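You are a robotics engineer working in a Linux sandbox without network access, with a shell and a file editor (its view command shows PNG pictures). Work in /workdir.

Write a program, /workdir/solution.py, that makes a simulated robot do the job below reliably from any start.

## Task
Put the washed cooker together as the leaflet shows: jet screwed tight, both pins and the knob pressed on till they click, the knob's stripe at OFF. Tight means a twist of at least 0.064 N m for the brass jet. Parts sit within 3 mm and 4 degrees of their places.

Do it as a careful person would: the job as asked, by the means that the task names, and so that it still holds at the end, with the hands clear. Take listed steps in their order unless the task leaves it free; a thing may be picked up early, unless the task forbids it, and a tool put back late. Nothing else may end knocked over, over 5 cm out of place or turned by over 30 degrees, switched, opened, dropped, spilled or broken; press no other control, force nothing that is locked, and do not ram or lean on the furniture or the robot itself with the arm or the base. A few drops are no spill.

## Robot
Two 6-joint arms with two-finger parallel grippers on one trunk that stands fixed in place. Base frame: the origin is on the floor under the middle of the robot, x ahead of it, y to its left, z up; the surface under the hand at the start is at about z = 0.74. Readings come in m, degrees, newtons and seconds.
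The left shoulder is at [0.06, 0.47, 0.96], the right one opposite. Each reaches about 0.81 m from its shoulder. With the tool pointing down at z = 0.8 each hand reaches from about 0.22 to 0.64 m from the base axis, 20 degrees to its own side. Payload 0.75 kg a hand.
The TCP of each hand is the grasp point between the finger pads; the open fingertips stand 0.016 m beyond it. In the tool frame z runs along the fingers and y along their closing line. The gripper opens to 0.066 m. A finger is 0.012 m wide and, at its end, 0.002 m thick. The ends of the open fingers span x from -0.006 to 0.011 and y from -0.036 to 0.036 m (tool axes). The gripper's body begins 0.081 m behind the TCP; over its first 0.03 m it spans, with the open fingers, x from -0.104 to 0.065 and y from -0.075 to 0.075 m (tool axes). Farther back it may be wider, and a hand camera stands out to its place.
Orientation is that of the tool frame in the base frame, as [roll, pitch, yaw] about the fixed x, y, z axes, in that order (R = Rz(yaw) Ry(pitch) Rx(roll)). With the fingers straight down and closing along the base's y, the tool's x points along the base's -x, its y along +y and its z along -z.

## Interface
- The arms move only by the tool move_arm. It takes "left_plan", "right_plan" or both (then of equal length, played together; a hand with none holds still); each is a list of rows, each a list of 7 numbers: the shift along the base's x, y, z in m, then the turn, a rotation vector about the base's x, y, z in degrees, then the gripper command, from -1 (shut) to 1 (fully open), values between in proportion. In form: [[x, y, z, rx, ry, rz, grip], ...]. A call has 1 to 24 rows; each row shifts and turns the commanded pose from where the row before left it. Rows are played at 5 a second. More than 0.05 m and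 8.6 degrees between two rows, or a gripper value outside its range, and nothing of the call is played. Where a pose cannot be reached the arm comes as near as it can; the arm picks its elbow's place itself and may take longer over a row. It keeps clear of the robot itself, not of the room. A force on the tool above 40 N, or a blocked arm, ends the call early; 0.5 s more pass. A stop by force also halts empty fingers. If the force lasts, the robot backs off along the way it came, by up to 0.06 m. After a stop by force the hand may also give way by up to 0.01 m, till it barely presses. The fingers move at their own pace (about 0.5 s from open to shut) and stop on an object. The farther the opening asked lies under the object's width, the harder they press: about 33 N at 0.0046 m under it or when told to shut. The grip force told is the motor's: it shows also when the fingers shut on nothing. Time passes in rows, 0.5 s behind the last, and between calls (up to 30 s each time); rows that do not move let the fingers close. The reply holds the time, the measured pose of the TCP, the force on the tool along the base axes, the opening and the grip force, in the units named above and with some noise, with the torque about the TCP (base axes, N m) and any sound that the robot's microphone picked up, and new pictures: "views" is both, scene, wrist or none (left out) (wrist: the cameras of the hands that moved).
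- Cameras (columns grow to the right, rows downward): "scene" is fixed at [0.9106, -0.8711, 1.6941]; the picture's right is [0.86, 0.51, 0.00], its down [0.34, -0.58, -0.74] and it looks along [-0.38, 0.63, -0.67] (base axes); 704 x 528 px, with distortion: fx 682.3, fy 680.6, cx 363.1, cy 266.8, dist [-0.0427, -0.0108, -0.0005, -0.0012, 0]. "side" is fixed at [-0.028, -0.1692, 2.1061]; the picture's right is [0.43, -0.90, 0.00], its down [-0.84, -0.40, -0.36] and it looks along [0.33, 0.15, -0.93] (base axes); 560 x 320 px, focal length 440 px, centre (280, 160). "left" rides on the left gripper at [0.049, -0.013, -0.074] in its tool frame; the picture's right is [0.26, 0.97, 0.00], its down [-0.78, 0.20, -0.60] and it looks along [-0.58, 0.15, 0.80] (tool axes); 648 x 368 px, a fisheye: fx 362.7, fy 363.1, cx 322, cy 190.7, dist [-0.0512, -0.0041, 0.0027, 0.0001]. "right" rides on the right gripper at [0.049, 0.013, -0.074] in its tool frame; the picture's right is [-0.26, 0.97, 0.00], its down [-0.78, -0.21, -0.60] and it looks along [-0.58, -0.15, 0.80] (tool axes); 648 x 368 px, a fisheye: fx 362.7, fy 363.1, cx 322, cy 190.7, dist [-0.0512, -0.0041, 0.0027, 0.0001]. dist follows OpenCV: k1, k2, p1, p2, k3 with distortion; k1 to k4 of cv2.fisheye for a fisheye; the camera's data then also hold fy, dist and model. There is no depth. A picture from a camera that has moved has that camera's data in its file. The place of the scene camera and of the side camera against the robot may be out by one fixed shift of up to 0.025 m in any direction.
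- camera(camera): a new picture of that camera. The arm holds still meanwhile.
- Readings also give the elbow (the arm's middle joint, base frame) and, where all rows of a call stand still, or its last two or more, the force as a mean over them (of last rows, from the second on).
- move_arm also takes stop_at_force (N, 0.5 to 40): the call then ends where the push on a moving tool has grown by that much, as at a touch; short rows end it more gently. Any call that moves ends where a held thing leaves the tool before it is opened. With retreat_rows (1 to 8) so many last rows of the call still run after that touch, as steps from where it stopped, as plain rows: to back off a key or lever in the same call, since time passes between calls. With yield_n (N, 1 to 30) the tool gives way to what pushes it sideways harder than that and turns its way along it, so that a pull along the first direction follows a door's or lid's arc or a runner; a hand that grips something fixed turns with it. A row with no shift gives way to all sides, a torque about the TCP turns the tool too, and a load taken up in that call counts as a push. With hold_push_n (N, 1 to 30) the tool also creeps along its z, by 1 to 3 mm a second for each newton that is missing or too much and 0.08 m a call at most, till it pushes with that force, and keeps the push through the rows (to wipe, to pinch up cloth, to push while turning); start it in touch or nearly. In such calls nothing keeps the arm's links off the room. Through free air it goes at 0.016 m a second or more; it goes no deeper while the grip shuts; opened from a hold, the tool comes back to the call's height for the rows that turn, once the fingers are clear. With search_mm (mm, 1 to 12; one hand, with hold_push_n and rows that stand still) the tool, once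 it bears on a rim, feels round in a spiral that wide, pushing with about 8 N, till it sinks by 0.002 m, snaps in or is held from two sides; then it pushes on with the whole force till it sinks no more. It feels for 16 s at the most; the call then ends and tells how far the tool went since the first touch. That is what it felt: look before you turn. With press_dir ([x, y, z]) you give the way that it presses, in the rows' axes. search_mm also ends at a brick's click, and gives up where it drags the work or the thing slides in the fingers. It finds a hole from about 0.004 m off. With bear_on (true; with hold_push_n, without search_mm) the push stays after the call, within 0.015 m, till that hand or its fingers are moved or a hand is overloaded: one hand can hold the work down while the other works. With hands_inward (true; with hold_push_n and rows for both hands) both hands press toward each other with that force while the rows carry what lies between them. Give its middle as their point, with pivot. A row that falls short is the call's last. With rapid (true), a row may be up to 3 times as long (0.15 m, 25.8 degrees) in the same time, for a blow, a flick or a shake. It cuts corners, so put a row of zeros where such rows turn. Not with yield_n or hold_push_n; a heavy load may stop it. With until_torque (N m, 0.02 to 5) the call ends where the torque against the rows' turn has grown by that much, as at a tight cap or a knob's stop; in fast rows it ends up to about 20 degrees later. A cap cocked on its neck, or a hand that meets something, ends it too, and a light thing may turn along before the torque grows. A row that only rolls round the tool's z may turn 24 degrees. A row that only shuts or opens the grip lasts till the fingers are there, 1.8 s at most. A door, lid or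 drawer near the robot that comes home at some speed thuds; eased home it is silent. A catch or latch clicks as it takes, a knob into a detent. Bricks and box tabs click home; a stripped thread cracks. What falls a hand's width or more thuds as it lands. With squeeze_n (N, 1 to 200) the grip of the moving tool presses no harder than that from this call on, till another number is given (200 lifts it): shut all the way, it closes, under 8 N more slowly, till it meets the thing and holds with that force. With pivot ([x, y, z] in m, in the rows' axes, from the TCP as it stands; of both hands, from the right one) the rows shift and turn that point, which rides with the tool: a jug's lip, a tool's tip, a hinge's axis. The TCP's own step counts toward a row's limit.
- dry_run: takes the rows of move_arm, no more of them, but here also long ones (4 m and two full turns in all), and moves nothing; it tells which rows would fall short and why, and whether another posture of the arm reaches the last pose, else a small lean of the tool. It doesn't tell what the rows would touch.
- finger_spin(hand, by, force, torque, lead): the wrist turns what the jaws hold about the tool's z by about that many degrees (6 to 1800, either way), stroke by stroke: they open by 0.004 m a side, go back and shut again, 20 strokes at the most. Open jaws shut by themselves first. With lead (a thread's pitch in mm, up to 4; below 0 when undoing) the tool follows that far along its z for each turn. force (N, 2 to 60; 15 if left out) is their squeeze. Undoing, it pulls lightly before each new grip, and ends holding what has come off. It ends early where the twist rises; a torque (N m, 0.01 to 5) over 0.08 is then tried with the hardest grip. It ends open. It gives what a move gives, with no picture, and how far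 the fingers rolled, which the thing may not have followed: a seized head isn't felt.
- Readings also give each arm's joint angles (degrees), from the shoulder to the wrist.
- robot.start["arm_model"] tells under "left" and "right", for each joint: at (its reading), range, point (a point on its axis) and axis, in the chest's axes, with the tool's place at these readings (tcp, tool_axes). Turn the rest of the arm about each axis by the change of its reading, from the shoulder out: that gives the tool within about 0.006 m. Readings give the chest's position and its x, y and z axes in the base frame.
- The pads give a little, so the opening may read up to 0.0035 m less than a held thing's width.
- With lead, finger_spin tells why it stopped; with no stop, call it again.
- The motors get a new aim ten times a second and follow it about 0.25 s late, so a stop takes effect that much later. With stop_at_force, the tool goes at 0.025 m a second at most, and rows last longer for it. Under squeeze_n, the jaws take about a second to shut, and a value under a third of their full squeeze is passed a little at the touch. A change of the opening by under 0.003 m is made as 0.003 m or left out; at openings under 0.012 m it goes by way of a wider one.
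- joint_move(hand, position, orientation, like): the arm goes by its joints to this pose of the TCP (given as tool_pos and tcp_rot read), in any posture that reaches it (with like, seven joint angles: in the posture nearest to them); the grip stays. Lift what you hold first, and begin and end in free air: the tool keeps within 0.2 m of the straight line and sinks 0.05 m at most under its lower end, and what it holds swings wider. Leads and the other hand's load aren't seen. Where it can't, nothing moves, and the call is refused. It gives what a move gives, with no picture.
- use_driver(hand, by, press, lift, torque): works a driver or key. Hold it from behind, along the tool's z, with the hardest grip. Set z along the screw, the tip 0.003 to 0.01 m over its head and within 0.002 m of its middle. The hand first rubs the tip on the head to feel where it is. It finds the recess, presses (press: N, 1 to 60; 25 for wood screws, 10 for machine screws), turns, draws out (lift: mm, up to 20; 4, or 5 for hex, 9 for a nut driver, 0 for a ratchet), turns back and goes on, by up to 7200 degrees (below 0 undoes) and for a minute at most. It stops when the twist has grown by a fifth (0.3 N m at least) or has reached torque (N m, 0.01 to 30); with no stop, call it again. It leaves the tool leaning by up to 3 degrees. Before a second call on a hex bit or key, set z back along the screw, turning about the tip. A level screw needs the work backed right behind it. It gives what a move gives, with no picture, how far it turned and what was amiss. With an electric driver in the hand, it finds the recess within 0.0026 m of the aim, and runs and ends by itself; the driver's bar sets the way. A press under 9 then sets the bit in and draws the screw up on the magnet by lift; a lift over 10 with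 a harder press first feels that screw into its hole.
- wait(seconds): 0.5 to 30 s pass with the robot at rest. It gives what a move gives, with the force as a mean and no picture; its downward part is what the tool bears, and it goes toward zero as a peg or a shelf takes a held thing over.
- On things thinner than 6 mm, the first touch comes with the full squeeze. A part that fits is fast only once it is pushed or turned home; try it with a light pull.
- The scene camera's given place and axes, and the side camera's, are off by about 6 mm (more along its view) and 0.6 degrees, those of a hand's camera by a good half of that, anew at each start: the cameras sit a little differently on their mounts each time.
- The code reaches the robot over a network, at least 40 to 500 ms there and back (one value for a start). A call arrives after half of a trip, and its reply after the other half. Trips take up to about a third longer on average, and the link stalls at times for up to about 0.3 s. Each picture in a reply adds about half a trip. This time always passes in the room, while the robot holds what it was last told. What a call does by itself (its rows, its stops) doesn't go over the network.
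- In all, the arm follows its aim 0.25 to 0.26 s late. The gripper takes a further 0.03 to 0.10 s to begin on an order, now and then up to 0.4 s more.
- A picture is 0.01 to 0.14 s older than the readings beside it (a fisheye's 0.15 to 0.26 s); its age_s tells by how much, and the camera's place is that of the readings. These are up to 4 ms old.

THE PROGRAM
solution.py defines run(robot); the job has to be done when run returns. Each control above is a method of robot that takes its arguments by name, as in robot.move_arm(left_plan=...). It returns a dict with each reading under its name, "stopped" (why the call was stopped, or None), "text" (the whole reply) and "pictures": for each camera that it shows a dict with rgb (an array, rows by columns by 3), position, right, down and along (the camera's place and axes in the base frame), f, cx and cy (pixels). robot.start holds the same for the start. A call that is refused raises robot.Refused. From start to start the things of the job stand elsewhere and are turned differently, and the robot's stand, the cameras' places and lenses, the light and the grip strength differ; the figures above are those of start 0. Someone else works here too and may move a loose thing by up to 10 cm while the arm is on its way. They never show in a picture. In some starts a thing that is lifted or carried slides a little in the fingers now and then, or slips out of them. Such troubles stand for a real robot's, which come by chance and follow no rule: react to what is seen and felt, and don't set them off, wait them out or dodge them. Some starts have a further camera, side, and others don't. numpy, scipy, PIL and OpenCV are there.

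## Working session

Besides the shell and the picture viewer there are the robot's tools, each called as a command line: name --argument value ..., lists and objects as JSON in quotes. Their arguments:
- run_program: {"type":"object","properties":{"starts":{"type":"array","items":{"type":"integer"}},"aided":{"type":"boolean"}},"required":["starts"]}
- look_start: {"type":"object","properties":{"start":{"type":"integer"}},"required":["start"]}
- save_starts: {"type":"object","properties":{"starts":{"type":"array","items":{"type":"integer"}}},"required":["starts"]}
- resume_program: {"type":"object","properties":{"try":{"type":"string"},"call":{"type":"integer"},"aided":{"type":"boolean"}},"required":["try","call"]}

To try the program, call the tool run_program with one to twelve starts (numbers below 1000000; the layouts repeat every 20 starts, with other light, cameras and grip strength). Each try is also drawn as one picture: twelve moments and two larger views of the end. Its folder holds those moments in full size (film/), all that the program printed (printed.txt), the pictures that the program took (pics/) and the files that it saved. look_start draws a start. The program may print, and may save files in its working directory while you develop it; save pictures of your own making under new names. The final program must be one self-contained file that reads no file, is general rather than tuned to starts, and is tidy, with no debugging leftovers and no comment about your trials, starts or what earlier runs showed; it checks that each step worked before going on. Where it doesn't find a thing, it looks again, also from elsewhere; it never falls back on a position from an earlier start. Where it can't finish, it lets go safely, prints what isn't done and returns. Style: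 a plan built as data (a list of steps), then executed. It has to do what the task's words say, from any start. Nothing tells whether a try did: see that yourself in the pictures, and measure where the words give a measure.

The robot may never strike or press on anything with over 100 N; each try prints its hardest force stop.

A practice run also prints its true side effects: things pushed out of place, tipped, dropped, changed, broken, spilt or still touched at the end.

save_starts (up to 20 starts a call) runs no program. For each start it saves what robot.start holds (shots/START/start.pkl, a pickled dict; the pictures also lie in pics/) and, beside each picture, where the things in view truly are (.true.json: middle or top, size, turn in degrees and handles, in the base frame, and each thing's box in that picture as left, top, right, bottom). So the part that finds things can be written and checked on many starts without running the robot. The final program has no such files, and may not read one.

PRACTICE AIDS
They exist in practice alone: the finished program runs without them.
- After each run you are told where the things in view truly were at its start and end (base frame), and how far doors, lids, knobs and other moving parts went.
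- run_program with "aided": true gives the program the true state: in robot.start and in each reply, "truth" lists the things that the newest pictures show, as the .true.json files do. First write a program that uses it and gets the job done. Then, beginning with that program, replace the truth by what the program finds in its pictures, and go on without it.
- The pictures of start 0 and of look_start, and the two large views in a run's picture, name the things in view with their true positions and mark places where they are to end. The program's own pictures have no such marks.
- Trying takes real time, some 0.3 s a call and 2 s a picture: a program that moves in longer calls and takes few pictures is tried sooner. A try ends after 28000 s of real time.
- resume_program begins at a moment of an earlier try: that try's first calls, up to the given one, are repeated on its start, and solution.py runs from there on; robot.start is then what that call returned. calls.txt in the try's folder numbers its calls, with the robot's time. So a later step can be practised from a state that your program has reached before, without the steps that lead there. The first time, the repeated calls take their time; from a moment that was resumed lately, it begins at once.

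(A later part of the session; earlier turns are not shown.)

```bash
cd /workdir; cat src/f_survey.py src/f_zfind.py src/g_work.py src/h_scout.py
```

```text
# ---------------------------------------------------------------- calibration

def fit_mount(views, mount):
    """The camera's true place on the hand, from pictures of its own fingers."""
    def finger_edges(view, _):
        edges = [line(*ends, 1.3 * MM) for finger in on_fingers(FINGER_EDGES, view.opening) for ends in finger]
        return [np.vstack(column) for column in zip(*edges)]

    bare = [View(view.picture, mount) for view in views]
    for view, taken in zip(bare, views):
        view.opening = taken.opening
    shifts = lattice(1.2 * MM, 10 * MM, 10 * MM, 22 * MM) @ mount[:3, :3].T
    loose = np.kron(np.eye(2), mount[:3, :3]) * spread(2.5, 2.5, 5, 0.12, 0.12, 0.12)
    scores = sum(view.scan(*finger_edges(view, None), shifts, 2.5) for view in bare)
    fits = [fit_edges(bare, finger_edges, np.eye(4), loose, (5, 4, 3, 2, 2), start=frame(shifts[k]))
            for k in peaks(shifts, scores, 2.5 * MM, 6)]
    best = max(fits, key=lambda fit: fit.matched)
    return inverse(best.pose) @ mount


def redness(colours):
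    return (colours[..., 0] - colours[..., 1]) / (colours.sum(-1) + 30)


def spot_cooker(view, near, within):
    """Looks for the cooker in one picture: first its well, then the copper socket beside it."""
    guesses = []
    for tile in lattice(60 * MM, within + 29 * MM, within + 29 * MM, 0):
        pose = upright(near + tile)
        points, ways = outline(BURNER, pose, view.eye, 5 * MM)
        shifts = lattice(2.5 * MM, 30 * MM, 30 * MM, 0)
        for lift in (-12, 0, 12):
            lifted = shifts + unit(view.eye - pose[:3, 3]) * lift * MM
            scores = view.scan(carry(pose, points), ways, lifted, 2.5)
            guesses.append(np.r_[pose[:3, 3] + lifted[scores.argmax()], scores.max()])
    guesses, fits = np.array(guesses), []
    for k in peaks(guesses[:, :3], guesses[:, 3], 8 * MM, 4):
        poses = [upright(guesses[k, :3], yaw) for yaw in range(0, 360, 3)]
        sockets = np.array([carry(pose, np.r_[COPPER_SOCKET, 9] * MM) for pose in poses])
        smooth = cv2.GaussianBlur(view.image * view.free[..., None], (0, 0), 4)
        pose = poses[redness(sample(smooth, view.project(sockets))).argmax()]
        fits.append(fit_shape([view], COOKER, pose, spread(8, 8, 8, 2, 2, 3), (10, 8, 8, 6, 6, 4, 4, 3, 2)))
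    return max(fits, key=lambda fit: fit.matched)


class Survey:
    """Where the cooker stands for one arm and how that arm errs, fitted to its sightings of the cooker."""

    def __init__(self, arm):
        self.arm, self.sightings, self.cooker = arm, [], None

    def add(self, view, fit):
        lever = np.eye(6)
        lever[:3, 3:] = np.cross(fit.pose[:3, 3] - view.tool[:3, 3], np.eye(3))
        noise = lever @ np.diag(spread(0.25, 0.25, 0.25, 0.07, 0.07, 0.07) ** 2) @ lever.T
        weights = np.linalg.inv(np.linalg.cholesky(np.linalg.inv(fit.information + np.eye(6)) + noise))
        self.sightings.append((view.joints, inverse(view.tool) @ fit.pose, weights))

        def cooker(x):
            return upright([x[15], x[16], COOKER_TOP], x[17])

        def misses(x):
            seen = [weights @ gap(cooker(x), self.arm.chain.pose(joints, x[:15]) @ relative)
                    for joints, relative, weights in self.sightings]
            return np.concatenate([miss / (1 + miss @ miss / 25) ** 0.25 for miss in seen] + [x[:15] / ERROR_SIZE])

        start = np.r_[self.arm.errors, fit.pose[:2, 3], yaw_of(fit.pose)]
        result = least_squares(misses, start, x_scale=np.r_[ERROR_SIZE, 5 * MM, 5 * MM, 1], max_nfev=15)
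        self.arm.errors, self.cooker, self.misses = result.x[:15], cooker(result.x), result.fun

    def sight(self, view):
        """Adds what a picture shows of the cooker, if it does."""
        fit = Fit(None)
        if len(self.sightings) >= 2:
            fit = fit_shape([view], COOKER, self.cooker, spread(4, 4, 4, 1, 1, 1), (8, 6, 4, 3, 2, 2))
        if fit.share < 0.5:
            near = (WORK_PLACE, 150 * MM) if self.cooker is None else (self.cooker[:3, 3], 50 * MM)
            fit = max(fit, spot_cooker(view, *near), key=lambda fit: fit.matched)
        if fit.share > 0.4 and fit.matched > 100:
            self.add(view, fit)

    @property
    def sound(self):
        """Whether enough sightings agree with each other."""
        return len(self.sightings) >= 6 and np.sqrt(np.mean(self.misses[:-15] ** 2)) < 1.5


# ---------------------------------------------------------------- finding parts

STANDING = [np.eye(3)]


def stands(pose):
    return tilt_of(pose) < 2


def lies(pose):
    return tilt_of(pose) > 60


def fallen(part, step=20):
    """The attitudes of a part that has fallen: lying if it is slender, else leaning on something."""
    if part.slender:
        return [about("z", yaw) @ about("y", 90) @ about("z", part.period / 2) for yaw in range(0, 360, step)]
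    return [about("z", yaw) @ about("y", tilt) for tilt in (9, 19, 29) for yaw in range(0, 360, 2 * step)]


def resting(part, point, attitude):
    """The part's pose in this attitude, with its middle over the point and its bottom level with it."""
    pose = frame(axes=attitude)
    return shifted(pose, point - np.r_[part.middle(pose)[:2], part.bottom(pose)])


def ground(part, pose):
    """The point under the middle of a resting part."""
    return np.r_[part.middle(pose)[:2], part.bottom(pose)]


def leeway(part, pose):
    """How far a resting part may be from a pose that was guessed for it."""
    usual = stands(pose) and abs(pose[2, 3] - part.stands) < 6 * MM
    tilts = (0.3, 0.3) if stands(pose) else (10, 1.5) if lies(pose) else (6, 6)
    return hinged(pose, part.middle(pose), np.eye(3), pose[:3, :3]) * spread(3, 3, 2 if usual else 4, *tilts,
                                                                             5 if part.period else 0)


def judge(view, part, fit):
    """Rates a fit by its edges, its colours and how much of the part shows."""
    whole = len(edges_of(part.solids)(view, fit.pose)[0])
    colour = view.colour_match(part.solids, fit.pose)[0]
    fit.merit = fit.share * min(1, 0.3 + colour) * min(1, 2 * fit.expected / whole)
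    return fit


def spins(view, part, pose):
    """The likeliest poses of a part near this one, as it is turned about its axis."""
    if not part.period or lies(pose):
        return [pose]
    shifts, guesses = lattice(1 * MM, 3 * MM, 3 * MM, 0), []
    for yaw in np.arange(0, part.period, max(3, part.period / 36)):
        turned = pose @ upright((0, 0, 0), yaw)
        points, ways = edges_of(part.solids)(view, turned)
        scores = view.scan(carry(turned, points), ways @ turned[:3, :3].T, shifts, 1.0)
        guesses.append(np.r_[shifts[scores.argmax()], yaw, scores.max()])
    guesses = np.array(guesses)
    return [shifted(pose @ upright((0, 0, 0), guesses[k, 3]), guesses[k, :3])
            for k in peaks(guesses[:, 3:4], guesses[:, 4], part.period / 5, 3)]


def spot(view, part, near, within, vacant, attitudes=STANDING):
    """The best match for a part in one picture, among the vacant places that are level with a point and near it."""
    half, poses, scores = min(within, 45 * MM), [], []
    for centre in near + lattice(2 * half, within + half - MM, within + half - MM, 0):
        pixel = np.linalg.norm(view.eye - centre) / view.focal[0]
        shifts = lattice(2.5 * pixel, half, half, 0)
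        shown = view.sees(centre + part.height / 2 * UP + shifts) | (part.radius > 30 * MM)
        shifts = shifts[shown & vacant(part, centre + shifts)]
        if len(shifts) and pixel < 1.7 * MM and view.sees(centre + lattice(half, half, half, 0)).any():
            for pose in (resting(part, centre, attitude) for attitude in attitudes):
                points, ways = outline(part.solids, pose, view.eye, max(4 * pixel, part.radius / 6))
                match = view.scan(carry(pose, points), ways @ pose[:3, :3].T, shifts, 1.6)
                match *= 0.3 + view.colour_match(part.solids, pose, shifts)
                for k in peaks(shifts, match, 6 * MM, 2):
                    poses.append(shifted(pose, shifts[k]))
                    scores.append(match[k])
    places = np.array([np.r_[part.middle(pose), pose[:3, 2] * 0.05] for pose in poses])
    reaches = (4, 3, 2.5, 2) if attitudes is STANDING else (8, 6, 4, 3, 2.5, 2)
    fits = [judge(view, part, fit_shape([view], part.solids, start, leeway(part, start), reaches))
            for k in peaks(places, scores, 6 * MM, 4 if attitudes is STANDING else 10)
            for start in spins(view, part, poses[k])]
    return max(fits, key=lambda fit: fit.merit, default=Fit(upright(near)))


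# ---------------------------------------------------------------- grasping

LEANS = range(0, 49, 3)                                       # of the hand against a standing part
PAD = np.array([3, 0, 9]) * MM                                # tool frame: where the pads take a part
FINGERTIP = np.array([(8, 0, 15.5), (-1.7, 0, 15.5)]) * MM    # and their corners
GRIPPER = np.vstack([lattice(10 * MM, 85 * MM, 75 * MM, 0) + np.array([-20, 0, -81]) * MM,
                     lattice(7 * MM, 15 * MM, 30 * MM, 0) + np.array([50, 0, -72]) * MM])


def grasp_pose(part, pose, turn, lean):
    """The tool's pose for holding a part; turn and lean count in the part's own frame."""
    axes = hand_axes(turn, lean)
    depth = max(-(axes @ (FINGERTIP[0] - PAD))[2], 6.5 * MM)
    grasp = pose @ frame(about("z", turn) @ [part.ahead, part.aside, part.tip + depth] - axes @ PAD, axes)
    return shifted(grasp, max(0, part.bottom(pose) + MM - carry(grasp, FINGERTIP)[:, 2].min()) * UP)


def turns_at(part, pose):
    """The hand's turns against a part in this pose at which the fingers close about level."""
    if tilt_of(pose) < 6 or part.period and not part.slender:
        return [turn for turn in part.turns if abs((pose[:3, :3] @ about("z", turn))[2, 1]) < 0.35]
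    return [heading(pose[2, :2]) + more for more in (0, 180)]


def headroom(part, pose):
    """How far the fingertips go down beside a part."""
    return 2 * part.radius if lies(pose) else part.height - part.tip + (8 * MM if tilt_of(pose) > 6 else 0)


def facing(tool):
    """The azimuth of the plane in which the fingers lean."""
    return heading(tool[:3, 1]) - 90


def hand_points(opening):
    """Points on the outside of the fingers and the gripper's body, in the tool frame."""
    corners = FINGER_BULK[0]
    finger = np.vstack([line(corners[a], corners[b], 4 * MM)[0] for a, b in ((1, 4), (4, 6), (0, 5), (3, 8))]
                       + [corners, FINGER_BULK[1], FINGER_BULK[2]])
    return np.vstack(on_fingers(finger, opening) + [GRIPPER])


def clearance(tool, points, things):
    """How near the hand's points come to the trays' rims or to the things, which are pairs of solids and their pose."""
    points = carry(tool, points)
    room = points[-len(GRIPPER):, 2].min() - TABLE - 14 * MM
    for solids, pose in things:
        local = carry(inverse(pose), points)
        local = local[local[:, 2] < max(solid.high for solid in solids) + 10 * MM]
        if len(local):
            room = min([room] + [solid.distance(local).min() for solid in solids if solid.high > solid.low])
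    return room


# ---------------------------------------------------------------- a hand that looks

# Two rounds of pictures of one side of the table: the points looked at, and the hand's lean.
SURVEYS = [([(0.30, 0.24), (0.30, 0.44), (0.54, 0.44), (0.54, 0.24)], -9),
           ([(0.25, 0.12), (0.25, 0.35), (0.42, 0.53), (0.44, 0.33), (0.64, 0.40), (0.62, 0.20)], 6)]
CLOSE_SEARCH = (8, 6, 4, 3, 2, 2)


class Scout(Arm):
    """An arm with its own measure of where things stand. fitted gives the parts on the cooker, in its frame."""

    def __init__(self, robot, side, fitted):
        super().__init__(robot, side)
        self.sign = 1 if side == "left" else -1
        self.fitted, self.places, self.strays, self.cooker = fitted, {}, set(), None
        self.part, self.held, self.bumped, self.misses = None, None, False, []

    def model(self, without=None):
        """The cooker as it is built so far."""
        return COOKER + [solid.moved(at) for part, at in self.fitted.items() if part is not without
                         for solid in part.solids]

    def things(self, without):
        return [(BODY + self.model(without), self.cooker)] + [
            (part.solids, pose) for part, pose in self.places.items() if part is not without]

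    def raised(self, pose):
        """The pose at a height where the hand and its load pass over everything, drawn in if the arm needs it."""
        safe = COOKER_TOP + max(solid.high for solid in self.model()) + 22 * MM
        lowest = carry(pose, hand_points(self.grip))[:, 2].min()
        if self.part:
            lowest = min(lowest, self.part.bottom(pose @ self.held))
        inward = unit((self.chain.shoulder - pose[:3, 3]) * [1, 1, 0])
        options = (shifted(pose, max(0, safe - lowest) * UP + back * MM * inward) for back in range(0, 80, 4))
        return next((option for option in options if self.solve(option) is not None), pose)

    def travel(self, pose):
        """Goes up, across and down to a pose, halting at the corners so as not to cut them."""
        route = [self.goal]
        for corner in (self.raised(self.aim), self.raised(pose), pose):
            if np.linalg.norm(gap(self.chain.pose(route[-1], self.errors), corner)) > 0.1 * MM:
                route += self.route([corner], 25 * MM, route[-1])
                route += route[-1:] * 2
        self.play(route)

    def park(self):
        self.travel(frame([0.33, 0.4 * self.sign, 0.97], hand_axes(-15 * self.sign)))

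    def look_at(self, point, distance, lean=0, aside=0, roll=0):
        """A picture of the point, in a list that is empty if the arm cannot get there."""
        pose = self.viewpoint(np.array(point), distance * MM, lean, aside, roll)
        if pose is None:
            return []
        self.travel(pose)
        self.rest()
        return [self.look()]

    def calibrate(self):
        """Finds the camera's place on the hand, then the cooker and the arm's errors."""
        self.travel(self.viewpoint(WORK_PLACE, 0.3))
        views = []
        for opening in (20 * MM, FULL_OPENING):
            self.set_grip(opening)
            views.append(self.look())
        self.mount = fit_mount(views, self.mount)
        for _ in range(3):
            survey = Survey(self)
            for stand in CALIBRATION_VIEWS:
                for view in self.look_at(WORK_PLACE if survey.cooker is None else survey.cooker[:3, 3], *stand):
                    survey.sight(view)
            if survey.sound:
                self.cooker = survey.cooker
                return
        raise Setback("the cooker is not to be seen")

    def see_cooker(self, view, without=None):
        """Corrects the cooker's place by a picture; tells whether that shows it near where it was."""
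        fit = fit_shape([view], self.model(without), self.cooker, spread(4, 4, 0.7, 0.2, 0.2, 0.4), CLOSE_SEARCH)
        seen = fit.share > 0.4 and fit.matched > 60
        if seen:
            self.cooker = upright([*fit.pose[:2, 3], COOKER_TOP], yaw_of(fit.pose))
        return seen

    def find_cooker(self):
        """Looks for the cooker after it may have been pushed."""
        model, shifts = self.model(), lattice(3 * MM, 110 * MM, 110 * MM, 0)
        for distance, aside in ((240, 0), (300, 25), (300, -25)):
            for view in self.look_at(self.cooker[:3, 3], distance, aside=aside):
                view.blockers = [(self.part.solids, view.tool @ self.held)] if self.part else []
                points, ways = outline(model, self.cooker, view.eye, 8 * MM)
                scores = view.scan(carry(self.cooker, points), ways @ self.cooker[:3, :3].T, shifts, 2.5)
                starts = [self.cooker] + [shifted(self.cooker, shifts[k]) for k in peaks(shifts, scores, 10 * MM, 3)]
                fit = max((fit_shape([view], model, start, spread(8, 8, 0.7, 0.2, 0.2, 5), (14, 12, 10) + CLOSE_SEARCH)
                           for start in starts), key=lambda fit: fit.matched)
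                if fit.share > 0.4 and fit.matched > 100:
                    self.cooker = upright([*fit.pose[:2, 3], COOKER_TOP], yaw_of(fit.pose))
                    return
        raise Setback("the cooker is not to be seen")

    def vacant(self, part, points):
        """At which of these points a loose part could rest: on the cooker or beside it, and clear of the rest."""
        local, burner = carry(inverse(self.cooker), points), self.cooker[:3, 3]
        vacant = (TOP.distance(local * [1, 1, 0]) < MM) == (local[:, 2] > -30 * MM)
        vacant &= (abs(points[:, 0] - 0.49) < 0.31) & (abs(points[:, 1]) < 0.62)
        vacant &= (points[:, 0] < burner[0] + 0.17) | (abs(points[:, 1] - burner[1]) > 0.33)    # the leaflet
        for other, pose in self.places.items():
            if other is not part:
                apart = np.linalg.norm((points - pose[:3, 3])[:, :2], axis=1)
                vacant &= (apart > other.radius + part.radius - 6 * MM) | (apart < other.radius - part.radius - 30 * MM)
        return vacant

    def guesses(self, views, part, near, within, attitudes=STANDING):
        """Where these pictures may show a part, on the table or on the cooker, the likeliest pose first."""
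        for view in views:
            view.blockers = [(BODY, self.cooker)]
        fits = [spot(view, part, np.r_[near[:2], level], within, self.vacant, attitudes)
                for view in views for level in ([part.stands, COOKER_TOP] if part in self.strays else [part.stands])]
        fits = [fit for fit in fits if fit.merit > 0.35]
        places = np.array([part.middle(fit.pose) for fit in fits])
        votes = [fit.merit / 10 + sum(other.merit for other, at in zip(fits, places) if flat(at - place) < 15 * MM)
                 for fit, place in zip(fits, places)]
        return [fits[k].pose for k in peaks(places, votes, 15 * MM, 3)]

    def overlook(self, aims, lean):
        self.grip = FULL_OPENING
        return [view for x, y in aims for view in self.look_at([x, self.sign * y, TABLE], 360, lean)]

    def survey(self, parts):
        """Looks over this hand's side of the table and notes where the parts seem to be."""
        views = self.overlook(*SURVEYS[0])
        for part in parts:
            for pose in self.guesses(views, part, [0.5, 0.3 * self.sign], 0.35)[:1]:
                self.places[part] = pose

    def outlooks(self, part, last):
        """Pictures to search for a part, with the area for each set: round its last place, then everywhere."""
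        if last is not None:
            near = ground(part, last)
            yield [view for aside in (-25, 25) for view in self.look_at(near, 280, aside=aside)], near, 0.13
        for survey in SURVEYS:
            yield self.overlook(*survey), [0.5, 0.3 * self.sign], 0.35
            if part in self.strays:
                middle = carry(self.cooker, [-70 * MM, 0, 0])
                yield self.look_at(middle, 330, survey[1], 2 * survey[1]), middle, 0.22

    def haunts(self, part):
        """Poses in which to look for a part, the likeliest first."""
        last = self.places.pop(part, None)
        if last is not None:
            yield last
        for views, near, within in self.outlooks(part, last):
            yield from self.guesses(views, part, near, within)
            if part.slender or part in self.strays:
                yield from self.guesses(views, part, near, within, fallen(part, 30))

    def find(self, part):
        """Finds a loose part and measures its pose from close by; gives that picture."""
        self.grip = FULL_OPENING
        for guess in self.haunts(part):
            for _ in range(2):
                near, fit = ground(part, guess), Fit(guess)
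                for view in self.look_at(part.middle(guess), 260 if part.radius > 50 * MM else 170):
                    view.blockers = [(self.model(part), self.cooker)]
                    fit = spot(view, part, near, 30 * MM, self.vacant)
                    if fit.merit < 0.6 and (part.slender or part in self.strays):
                        other = spot(view, part, near, 30 * MM, self.vacant, fallen(part))
                        fit = other if other.merit > 1.15 * fit.merit else fit
                    if fit.merit > 0.5 and flat(ground(part, fit.pose) - near) < 20 * MM:
                        self.places[part] = fit.pose
                        return view
                if fit.merit <= 0.5:
                    break
                guess = fit.pose
        self.strays.add(part)
        raise Setback(f"the {part.name} is not to be seen")
```

```bash
cd /workdir; cat src/i_hand.py src/j_fit.py
```

```text
# ---------------------------------------------------------------- a hand that carries

class Hand(Scout):
    """Picks parts up and carries them.

    held is the part's pose in the tool frame. bearing is its attitude at its goal, in the cooker's frame, turned
    about its axis till x is the way that the hand faces.
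    """

    def seat(self, part):
        """A part's pose on the finished cooker."""
        pose = self.cooker @ frame(part.seat)
        return upright(pose[:3, 3], self.azimuth(pose[:3, 3])) if part.swing else pose

    def ways(self, part, pose, leans, seated=False):
        """For each lean, the turns at which the hand can hold a part in this pose, with their costs."""
        things, points, found = self.things(part), hand_points(part.opening), {}
        entry, swing, dip = (part.entry, part.swing, part.dip) if seated else (10 * MM, 0, 0)
        for lean, turn in product(leans, turns_at(part, pose)):
            grasps = [grasp_pose(part, pose, turn, lean)]
            slant, off = 180 - tilt_of(grasps[0]), abs(wrap(facing(grasps[0]) - self.azimuth(pose[:3, 3])))
            if slant > 66 or off > 145:
                continue
            grasps += [grasp_pose(part, pose, turn + more, lean) for more in (-swing, swing) if swing]
            grasps += [grasp_pose(part, shifted(pose, entry * UP), turn, lean - dip)] if dip else []
            if all(map(self.reaches, grasps)) and self.reaches(shifted(grasps[0], (entry + 15 * MM) * UP)):
                room = min(clearance(grasp, points, things) for grasp in grasps)
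                if room > MM:
                    found.setdefault(lean, {})[turn] = slant / 2 + 0.15 * off + 3 * max(0, 8 - room / MM)
        return found

    def doubt(self, view, part, turn):
        """What speaks against a grasp: edges (a tray's rim) under low fingertips, and like grasps that have failed."""
        pose = self.places[part]
        azimuth = facing(grasp_pose(part, pose, turn, 0))
        doubt = 30 * sum(abs(wrap(azimuth - old, 180)) < 25 for other, old in self.misses if other is part)
        if part.tip < 10 * MM and stands(pose):
            zone = lattice(2 * MM, 9 * MM, 8 * MM, 0) + [0, part.opening / 2 + 8 * MM, 8 * MM]
            between = upright(pose[:3, 3], azimuth) @ frame([part.ahead, part.aside, 0])
            view.blockers = [(part.solids, pose)]
            doubt += 60 * max(view.clutter(carry(between, zone * [1, side, 1])) for side in (1, -1))
        return doubt

    def pick(self, view, part, lean, turn):
        """Takes a part that the view has just shown, and lifts it."""
        def grasp():
            return grasp_pose(part, self.places[part], turn, lean)

        self.grip, above = part.opening, (headroom(part, self.places[part]) + 6 * MM) * UP
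        self.travel(shifted(grasp(), above + 20 * MM * UP))
        self.settle(shifted(grasp(), above), 1 * MM)
        close, view.blockers = self.look(), []
        sigma = leeway(part, self.places[part])
        if fit_shape([close], part.solids, self.places[part], sigma).share < 0.4:
            raise Setback(f"the {part.name} has been moved")
        self.places[part] = fit_shape([view, close], part.solids, self.places[part], sigma).pose
        self.misses.append((part, facing(grasp())))
        if self.sink(grasp()) > 3 * MM:
            raise Setback(f"the fingers met something beside the {part.name}")
        self.set_grip(0, squeeze_n=200)
        self.rest(3)
        if not part.fills(self.opening):
            raise Setback(f"the fingers missed the {part.name}")
        self.misses.pop()
        # The pads centre the part and turn it square to themselves.
        meant, shown = inverse(grasp()) @ self.places[part], inverse(self.tool) @ self.places[part]
        self.part, self.held = part, nudged(meant, gap(meant, shown) * [1, 0, 1, 0, 1, 0])
        self.origin = self.places.pop(part) @ upright((0, 0, 0), turn)
        self.lift()
        self.move(self.raised(self.aim), step=12 * MM, linger=1)
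        self.rest()
        self.see_held(self.look())

    def lift(self):
        """Takes the held part straight up, with a growing pull if it sits fast."""
        self.relax()
        height = self.tool[2, 3]
        self.rise(12 * MM)
        for force in range(2, 7 if self.part is JET else 26, 3):
            if self.tool[2, 3] > height + 6 * MM:
                return
            self.rest(2, push=np.r_[force * UP, 0, 0, 0])
        self.let_go()
        raise Setback("the part does not come off")

    def see_held(self, view):
        """Corrects the held part's pose by a picture, as it may have slid or swung between the pads."""
        part, tool, pose = self.part, view.tool, view.tool @ self.held
        if not part.fills(self.opening):
            raise Setback(f"the {part.name} has slipped out")
        if part.radius < part.width / 2 + 2 * MM:     # the fingers hide none of it
            view = View(view.picture, view.pose)
        swing = 4 if self.bumped else 1 if part.radius > 22 * MM else 0.2
        snug = hinged(pose, carry(tool, PAD), view.pose[:3, :3], tool[:3, :3]) * spread(0.7, 0.7, 0.3, 0.3, swing, 0.3)
        fit = fit_shape([view], part.solids, pose, snug)
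        if fit.share < 0.65:
            loose = hinged(pose, carry(tool, PAD), np.eye(3), tool[:3, :3]) * spread(0.7, 0.7, 4, 0.5, 8, 1)
            starts = [nudged(pose, loose @ [0, 0, slid, 0, swung, 0]) for slid in range(-2, 2) for swung in range(-2, 3)]
            other = max((fit_shape([view], part.solids, pose, loose, start=start) for start in starts),
                        key=lambda fit: fit.share)
            fit = other if other.share > 1.25 * fit.share else fit
        if fit.share < 0.25:
            raise Setback(f"the {part.name} is not to be seen in the hand")
        self.held, self.bumped = inverse(tool) @ fit.pose, False

    def over(self, foot, turned=0.0, dip=0.0):
        """The tool's pose that holds the part with its foot at this point, as upright as the arm's reach allows."""
        grasp = inverse(self.held)
        axes = self.cooker[:3, :3] @ self.bearing @ about("z", turned)
        poses = [frame(foot, axes @ about("y", dip - tilt) @ about("z", -facing(grasp))) @ grasp
                 for tilt in range(0, 15, 2)]
        return next((pose for pose in poses if self.stretch(pose) < REACH + 6 * MM), poses[0])

    @property
    def foot(self):
        return (self.tool @ self.held)[:3, 3]

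    def bring(self, at, height):
        """Carries the part to a height over a point of the cooker, and measures both anew; gives that point."""
        for _ in range(2):
            self.travel(self.over(carry(self.cooker, at) + height * UP))
            self.rest()
            view = self.look()
            self.see_held(view)
            view.blockers = [(self.part.solids, view.tool @ self.held)]
            if self.see_cooker(view):
                return carry(self.cooker, at)
            self.find_cooker()
        return carry(self.cooker, at)

    def back_off(self, height):
        self.bumped = True
        self.relax()
        self.rise(height)

    def leave(self, part):
        """Opens the fingers and takes them straight up."""
        self.relax()
        self.set_grip(part.opening)
        self.rise(max(part.height - part.tip, 10 * MM) + 8 * MM)

    def let_go(self):
        part, pose, self.part = self.part, self.tool @ self.held, None
        self.places[part] = pose if lies(pose) else upright(pose[:3, 3], yaw_of(pose))
        self.leave(part)

    def put_back(self):
        """Sets the part down where it was taken from."""
        foot, self.bearing = self.origin[:3, 3], self.cooker[:3, :3].T @ self.origin[:3, :3]
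        self.travel(self.over(foot + 25 * MM * UP))
        self.sink(self.over(foot), 3 * MM)
        self.let_go()

    def recover(self, keep):
        """Gets clear after a setback. A part that is still in the hand is kept there or put back."""
        part, lost = self.part, "left the tool" in self.reply["text"]
        self.relax()
        if part and (lost or not part.fills(self.opening)):
            over_cooker = TOP.distance(carry(inverse(self.cooker), [self.foot]) * [1, 1, 0])[0] < 0
            level = COOKER_TOP if over_cooker else part.stands
            seat = self.seat(part)
            self.places[part] = seat if flat(self.foot - seat[:3, 3]) < 15 * MM else upright([*self.foot[:2], level])
            self.part = None
            self.strays.add(part)
        if not self.part:
            self.set_grip(min(max(self.grip, self.opening + 12 * MM), FULL_OPENING))
        self.move(self.raised(self.aim), step=8 * MM, linger=2)
        if self.adrift:
            self.take_command()
        if self.part and not keep:
            self.put_back()

    def inspect(self, part, asides):
        """Looks at a part in its seat from some of these sides, and gives its pose on the cooker."""
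        seat, views, pinned = self.seat(part), [], part.play < 1
        self.grip = FULL_OPENING
        for aside in asides:
            if len(views) < (3 if pinned else 2):
                views += self.look_at(part.middle(seat), 240 if part.radius > 50 * MM else 150, aside=aside)
        model = self.model(part)
        for view in views:
            view.blockers = [(part.solids, seat)]
            fit = fit_shape([view], model, self.cooker, spread(3, 3, 0.7, 0.2, 0.2, 0.7), CLOSE_SEARCH)
            view.pose, view.blockers = self.cooker @ inverse(fit.pose) @ view.pose, [(model, self.cooker)]
        sigma = hinged(seat, carry(seat, part.entry * pinned * UP), np.eye(3), np.eye(3))
        sigma *= spread(part.play, part.play, part.play, 5, 5, 5 if part.period else 0)
        poses = [seat @ upright((0, 0, 0), yaw) for yaw in range(0, part.period if part.swing else 1, 12)]
        return max((fit_shape(views, part.solids, pose, sigma, CLOSE_SEARCH, shifted(pose, high * UP))
                    for pose in poses for high in np.linspace(0, min(part.entry, 20 * MM), 4)),
                   key=lambda fit: fit.matched)


# ---------------------------------------------------------------- ways of fitting a part

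# Where to aim a part in turn (mm outward and to the left). A leaning hand slides outward on what it meets.
NUDGES = np.array([(-0.4, 0, 0), (-1.4, 0, 0), (0.8, 0, 0), (-0.4, 1.2, 0), (-0.4, -1.2, 0)]) * MM
DAB = 4.5 * MM            # how far below its first touch a part is aimed
TIGHT = 0.08              # N m


def lower(hand, at, entry):
    """Sets the held part down on a point of the cooker. If it stays high, jiggles it, then tries beside the point."""
    for nudge in NUDGES:
        foot = hand.bring(at, entry + 12 * MM)
        aim = foot + about("z", hand.azimuth(foot)) @ nudge
        hand.settle(hand.over(aim + (entry + 3 * MM) * UP), 0.8 * MM)
        height, seated = hand.sink(hand.over(aim), beyond=1.5 * MM), (4 if hand.part is CAP else 3) * MM
        if seated < height < 12 * MM:
            pressed = hand.aim
            hand.move(*[shifted(pressed, about("z", turn)[0] * 2.5 * MM) for turn in range(0, 720, 45)], pressed, linger=1)
            height = hand.foot[2] - aim[2]
        if height < seated:
            hand.let_go()
            return
        hand.back_off(entry + 8 * MM - height)
    raise Setback(f"the {hand.part.name} does not go down")


def dab(hand, point):
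    """Swoops the held part's foot onto a point and bears on it. Gives where the foot ends: out, left, up."""
    axes = about("z", hand.azimuth(point))
    hand.swoop(hand.over(point + 0.3 * MM * UP), hand.over(point - DAB * UP))
    if flat(hand.foot - point) < 2.2 * MM:
        hand.rest(3, push=np.r_[-4 * UP, 0, 0, 0])
    return axes.T @ (hand.foot - point)


def clicked(hand):
    return "snap" in hand.sounds or "click" in hand.sounds


def land(hand, part):
    """Gets the held part to sink into its narrow mate, searching round the spot while it stays on the rim."""
    grid = lattice(0.25, 3, 3, 0)
    belief = np.exp(-(((grid + [0.25, 0, 0]) / [1, 0.7, 1]) ** 2).sum(1) / 2)
    catches = np.exp(-((grid[:, None] - grid) ** 2).sum(2) / 0.9 ** 2)
    for attempt in range(12):
        mouth = hand.bring(part.seat, part.entry + 15 * MM) + part.entry * UP
        hand.settle(hand.over(mouth + 3 * MM * UP), 0.9 * MM, 1 if attempt else 3)
        axes, aim = about("z", hand.azimuth(mouth)), grid[(catches @ belief).argmax()] * MM
        hand.sounds = [sound for sound in hand.sounds if sound == "pop"]
        miss = dab(hand, mouth + axes @ aim) + aim
        if miss[2] < -2.2 * MM or clicked(hand):
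            return
        for slid in (0, 1):
            belief *= 1 - 0.7 * np.exp(-(np.linalg.norm((grid - miss / MM + [slid, 0, 0])[:, :2], axis=1) / 0.9) ** 4)
        hand.back_off(8 * MM)
    raise Setback(f"the {part.name} does not find its seat")


def set_down(hand, part):
    lower(hand, part.seat, part.entry)


def hinge_on(hand, part):
    """Sets a wide ring over its snug mate like a lid: the far edge first, then drawn back against it and levelled."""
    for aside in (0, 1.5, -1.5, 3, -3):
        foot = hand.bring(part.seat, part.entry + 22 * MM)
        axes = hand.cooker[:3, :3] @ hand.bearing

        def pose(ahead, over, dip):
            return hand.over(foot + axes @ [ahead, aside, over] * MM + part.entry * UP, dip=dip)

        hand.settle(pose(3, 15, part.dip), 1 * MM)
        hand.move(pose(3, 3, part.dip), pose(-2.5, 3, part.dip), pose(-2.5, -7, 0), step=1.5 * MM)
        height = hand.foot[2] - foot[2]
        if height < part.entry - 3 * MM:
            height = hand.sink(hand.over(foot - 1.5 * MM * axes[:, 0]), beyond=1 * MM)
        if height < 4 * MM:
            hand.let_go()
            return
        hand.back_off(part.entry + 12 * MM - height)
    raise Setback(f"the {part.name} does not go down")


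def press_on(hand, part):
    """Sets the part into its mate and pushes, harder and harder, till it clicks."""
    land(hand, part)
    hand.play(hand.route([shifted(hand.aim, (DAB - part.entry) * UP)], 2 * MM), hand.push)
    height = hand.foot[2]
    for force in range(6, 34, 3):
        if clicked(hand):
            hand.let_go()
            return
        if hand.foot[2] < height - part.entry - 2 * MM:
            break
        hand.rest(2, push=np.r_[-force * UP, 0, 0, 0])
    hand.back_off(part.entry + 5 * MM)
    raise Setback(f"the {part.name} does not click")


def reach_for(hand, part):
    """Brings the open fingers round a part on the cooker. Gives the tool's pose for each turn from there."""
    seat = hand.seat(part)
    options = [(cost, lean, turn) for lean, turns in hand.ways(part, seat, LEANS, seated=True).items()
               for turn, cost in turns.items()
               if part is KNOB or abs(wrap(yaw_of(seat) + turn - hand.azimuth(seat[:3, 3]))) < 25]
    if not options:
        raise Setback(f"the {part.name} is out of reach")
    _, lean, turn = min(options)

    def grasp(more):
        return grasp_pose(part, seat, turn + more, lean)

    hand.grip, above = part.opening, (headroom(part, seat) + 6 * MM) * UP
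    hand.travel(shifted(grasp(0), above + 15 * MM * UP))
    hand.see_cooker(hand.look())
    seat = hand.seat(part)
    hand.settle(shifted(grasp(0), above), 0.8 * MM)
    if hand.sink(grasp(0)) > 3 * MM:
        raise Setback(f"the fingers met something beside the {part.name}")
    return grasp


def straighten(hand, part):
    """A pin or the knob has play and stays as it is left. A pinch sets it square to the fingers."""
    reach_for(hand, part)
    hand.relax()
    hand.set_grip(0, squeeze_n=200)
    hand.rest(2)
    hand.leave(part)


def thread_on(hand, part):
    """Sets the jet on its stud and turns it into the thread."""
    land(hand, part)
    foot = hand.foot
    hand.move(*[hand.over(foot - 1.5 * MM * UP, turn) for turn in np.linspace(0, -part.swing, 6)[1:]])
    hand.let_go()


def stroke(hand, grasp, first):
    """Grips the jet anew at this turn of the hand and screws it on; tells whether the twist grew to TIGHT."""
    def arc(start, end):
        return hand.route([grasp(turn) for turn in np.linspace(start, end, 2 + int(abs(end - start) / 7))[1:]], 25 * MM)

    hand.grip = 24 * MM
    hand.play([hand.goal] * 2 + arc(wrap(facing(hand.aim) - facing(grasp(0))), first))
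    hand.set_grip(0, squeeze_n=200)
    if not JET.fills(hand.opening):
        raise Setback(f"the fingers missed the {JET.name}")
    try:
        hand.play(arc(first, -JET.swing), until_torque=TIGHT)
    except Setback as stop:
        if "torque" in str(stop):
            return True
        raise
    return False


def tighten(hand, part):
    """Screws the jet down till it has stood fast against three strokes.

    The fingers take it by its round foot, which spares the cooker; if they only slip there, they go up to its flats.
    """
    strokes = 0
    for stops in range(3):
        grasp = reach_for(hand, part)
        while not stroke(hand, lambda turn: shifted(grasp(turn), 3 * MM * (strokes > 22) * UP), part.swing):
            strokes += 1
            if strokes > 34:
                raise Setback(f"the {part.name} does not get tight")
        hand.leave(part)
        hand.take_command()
```

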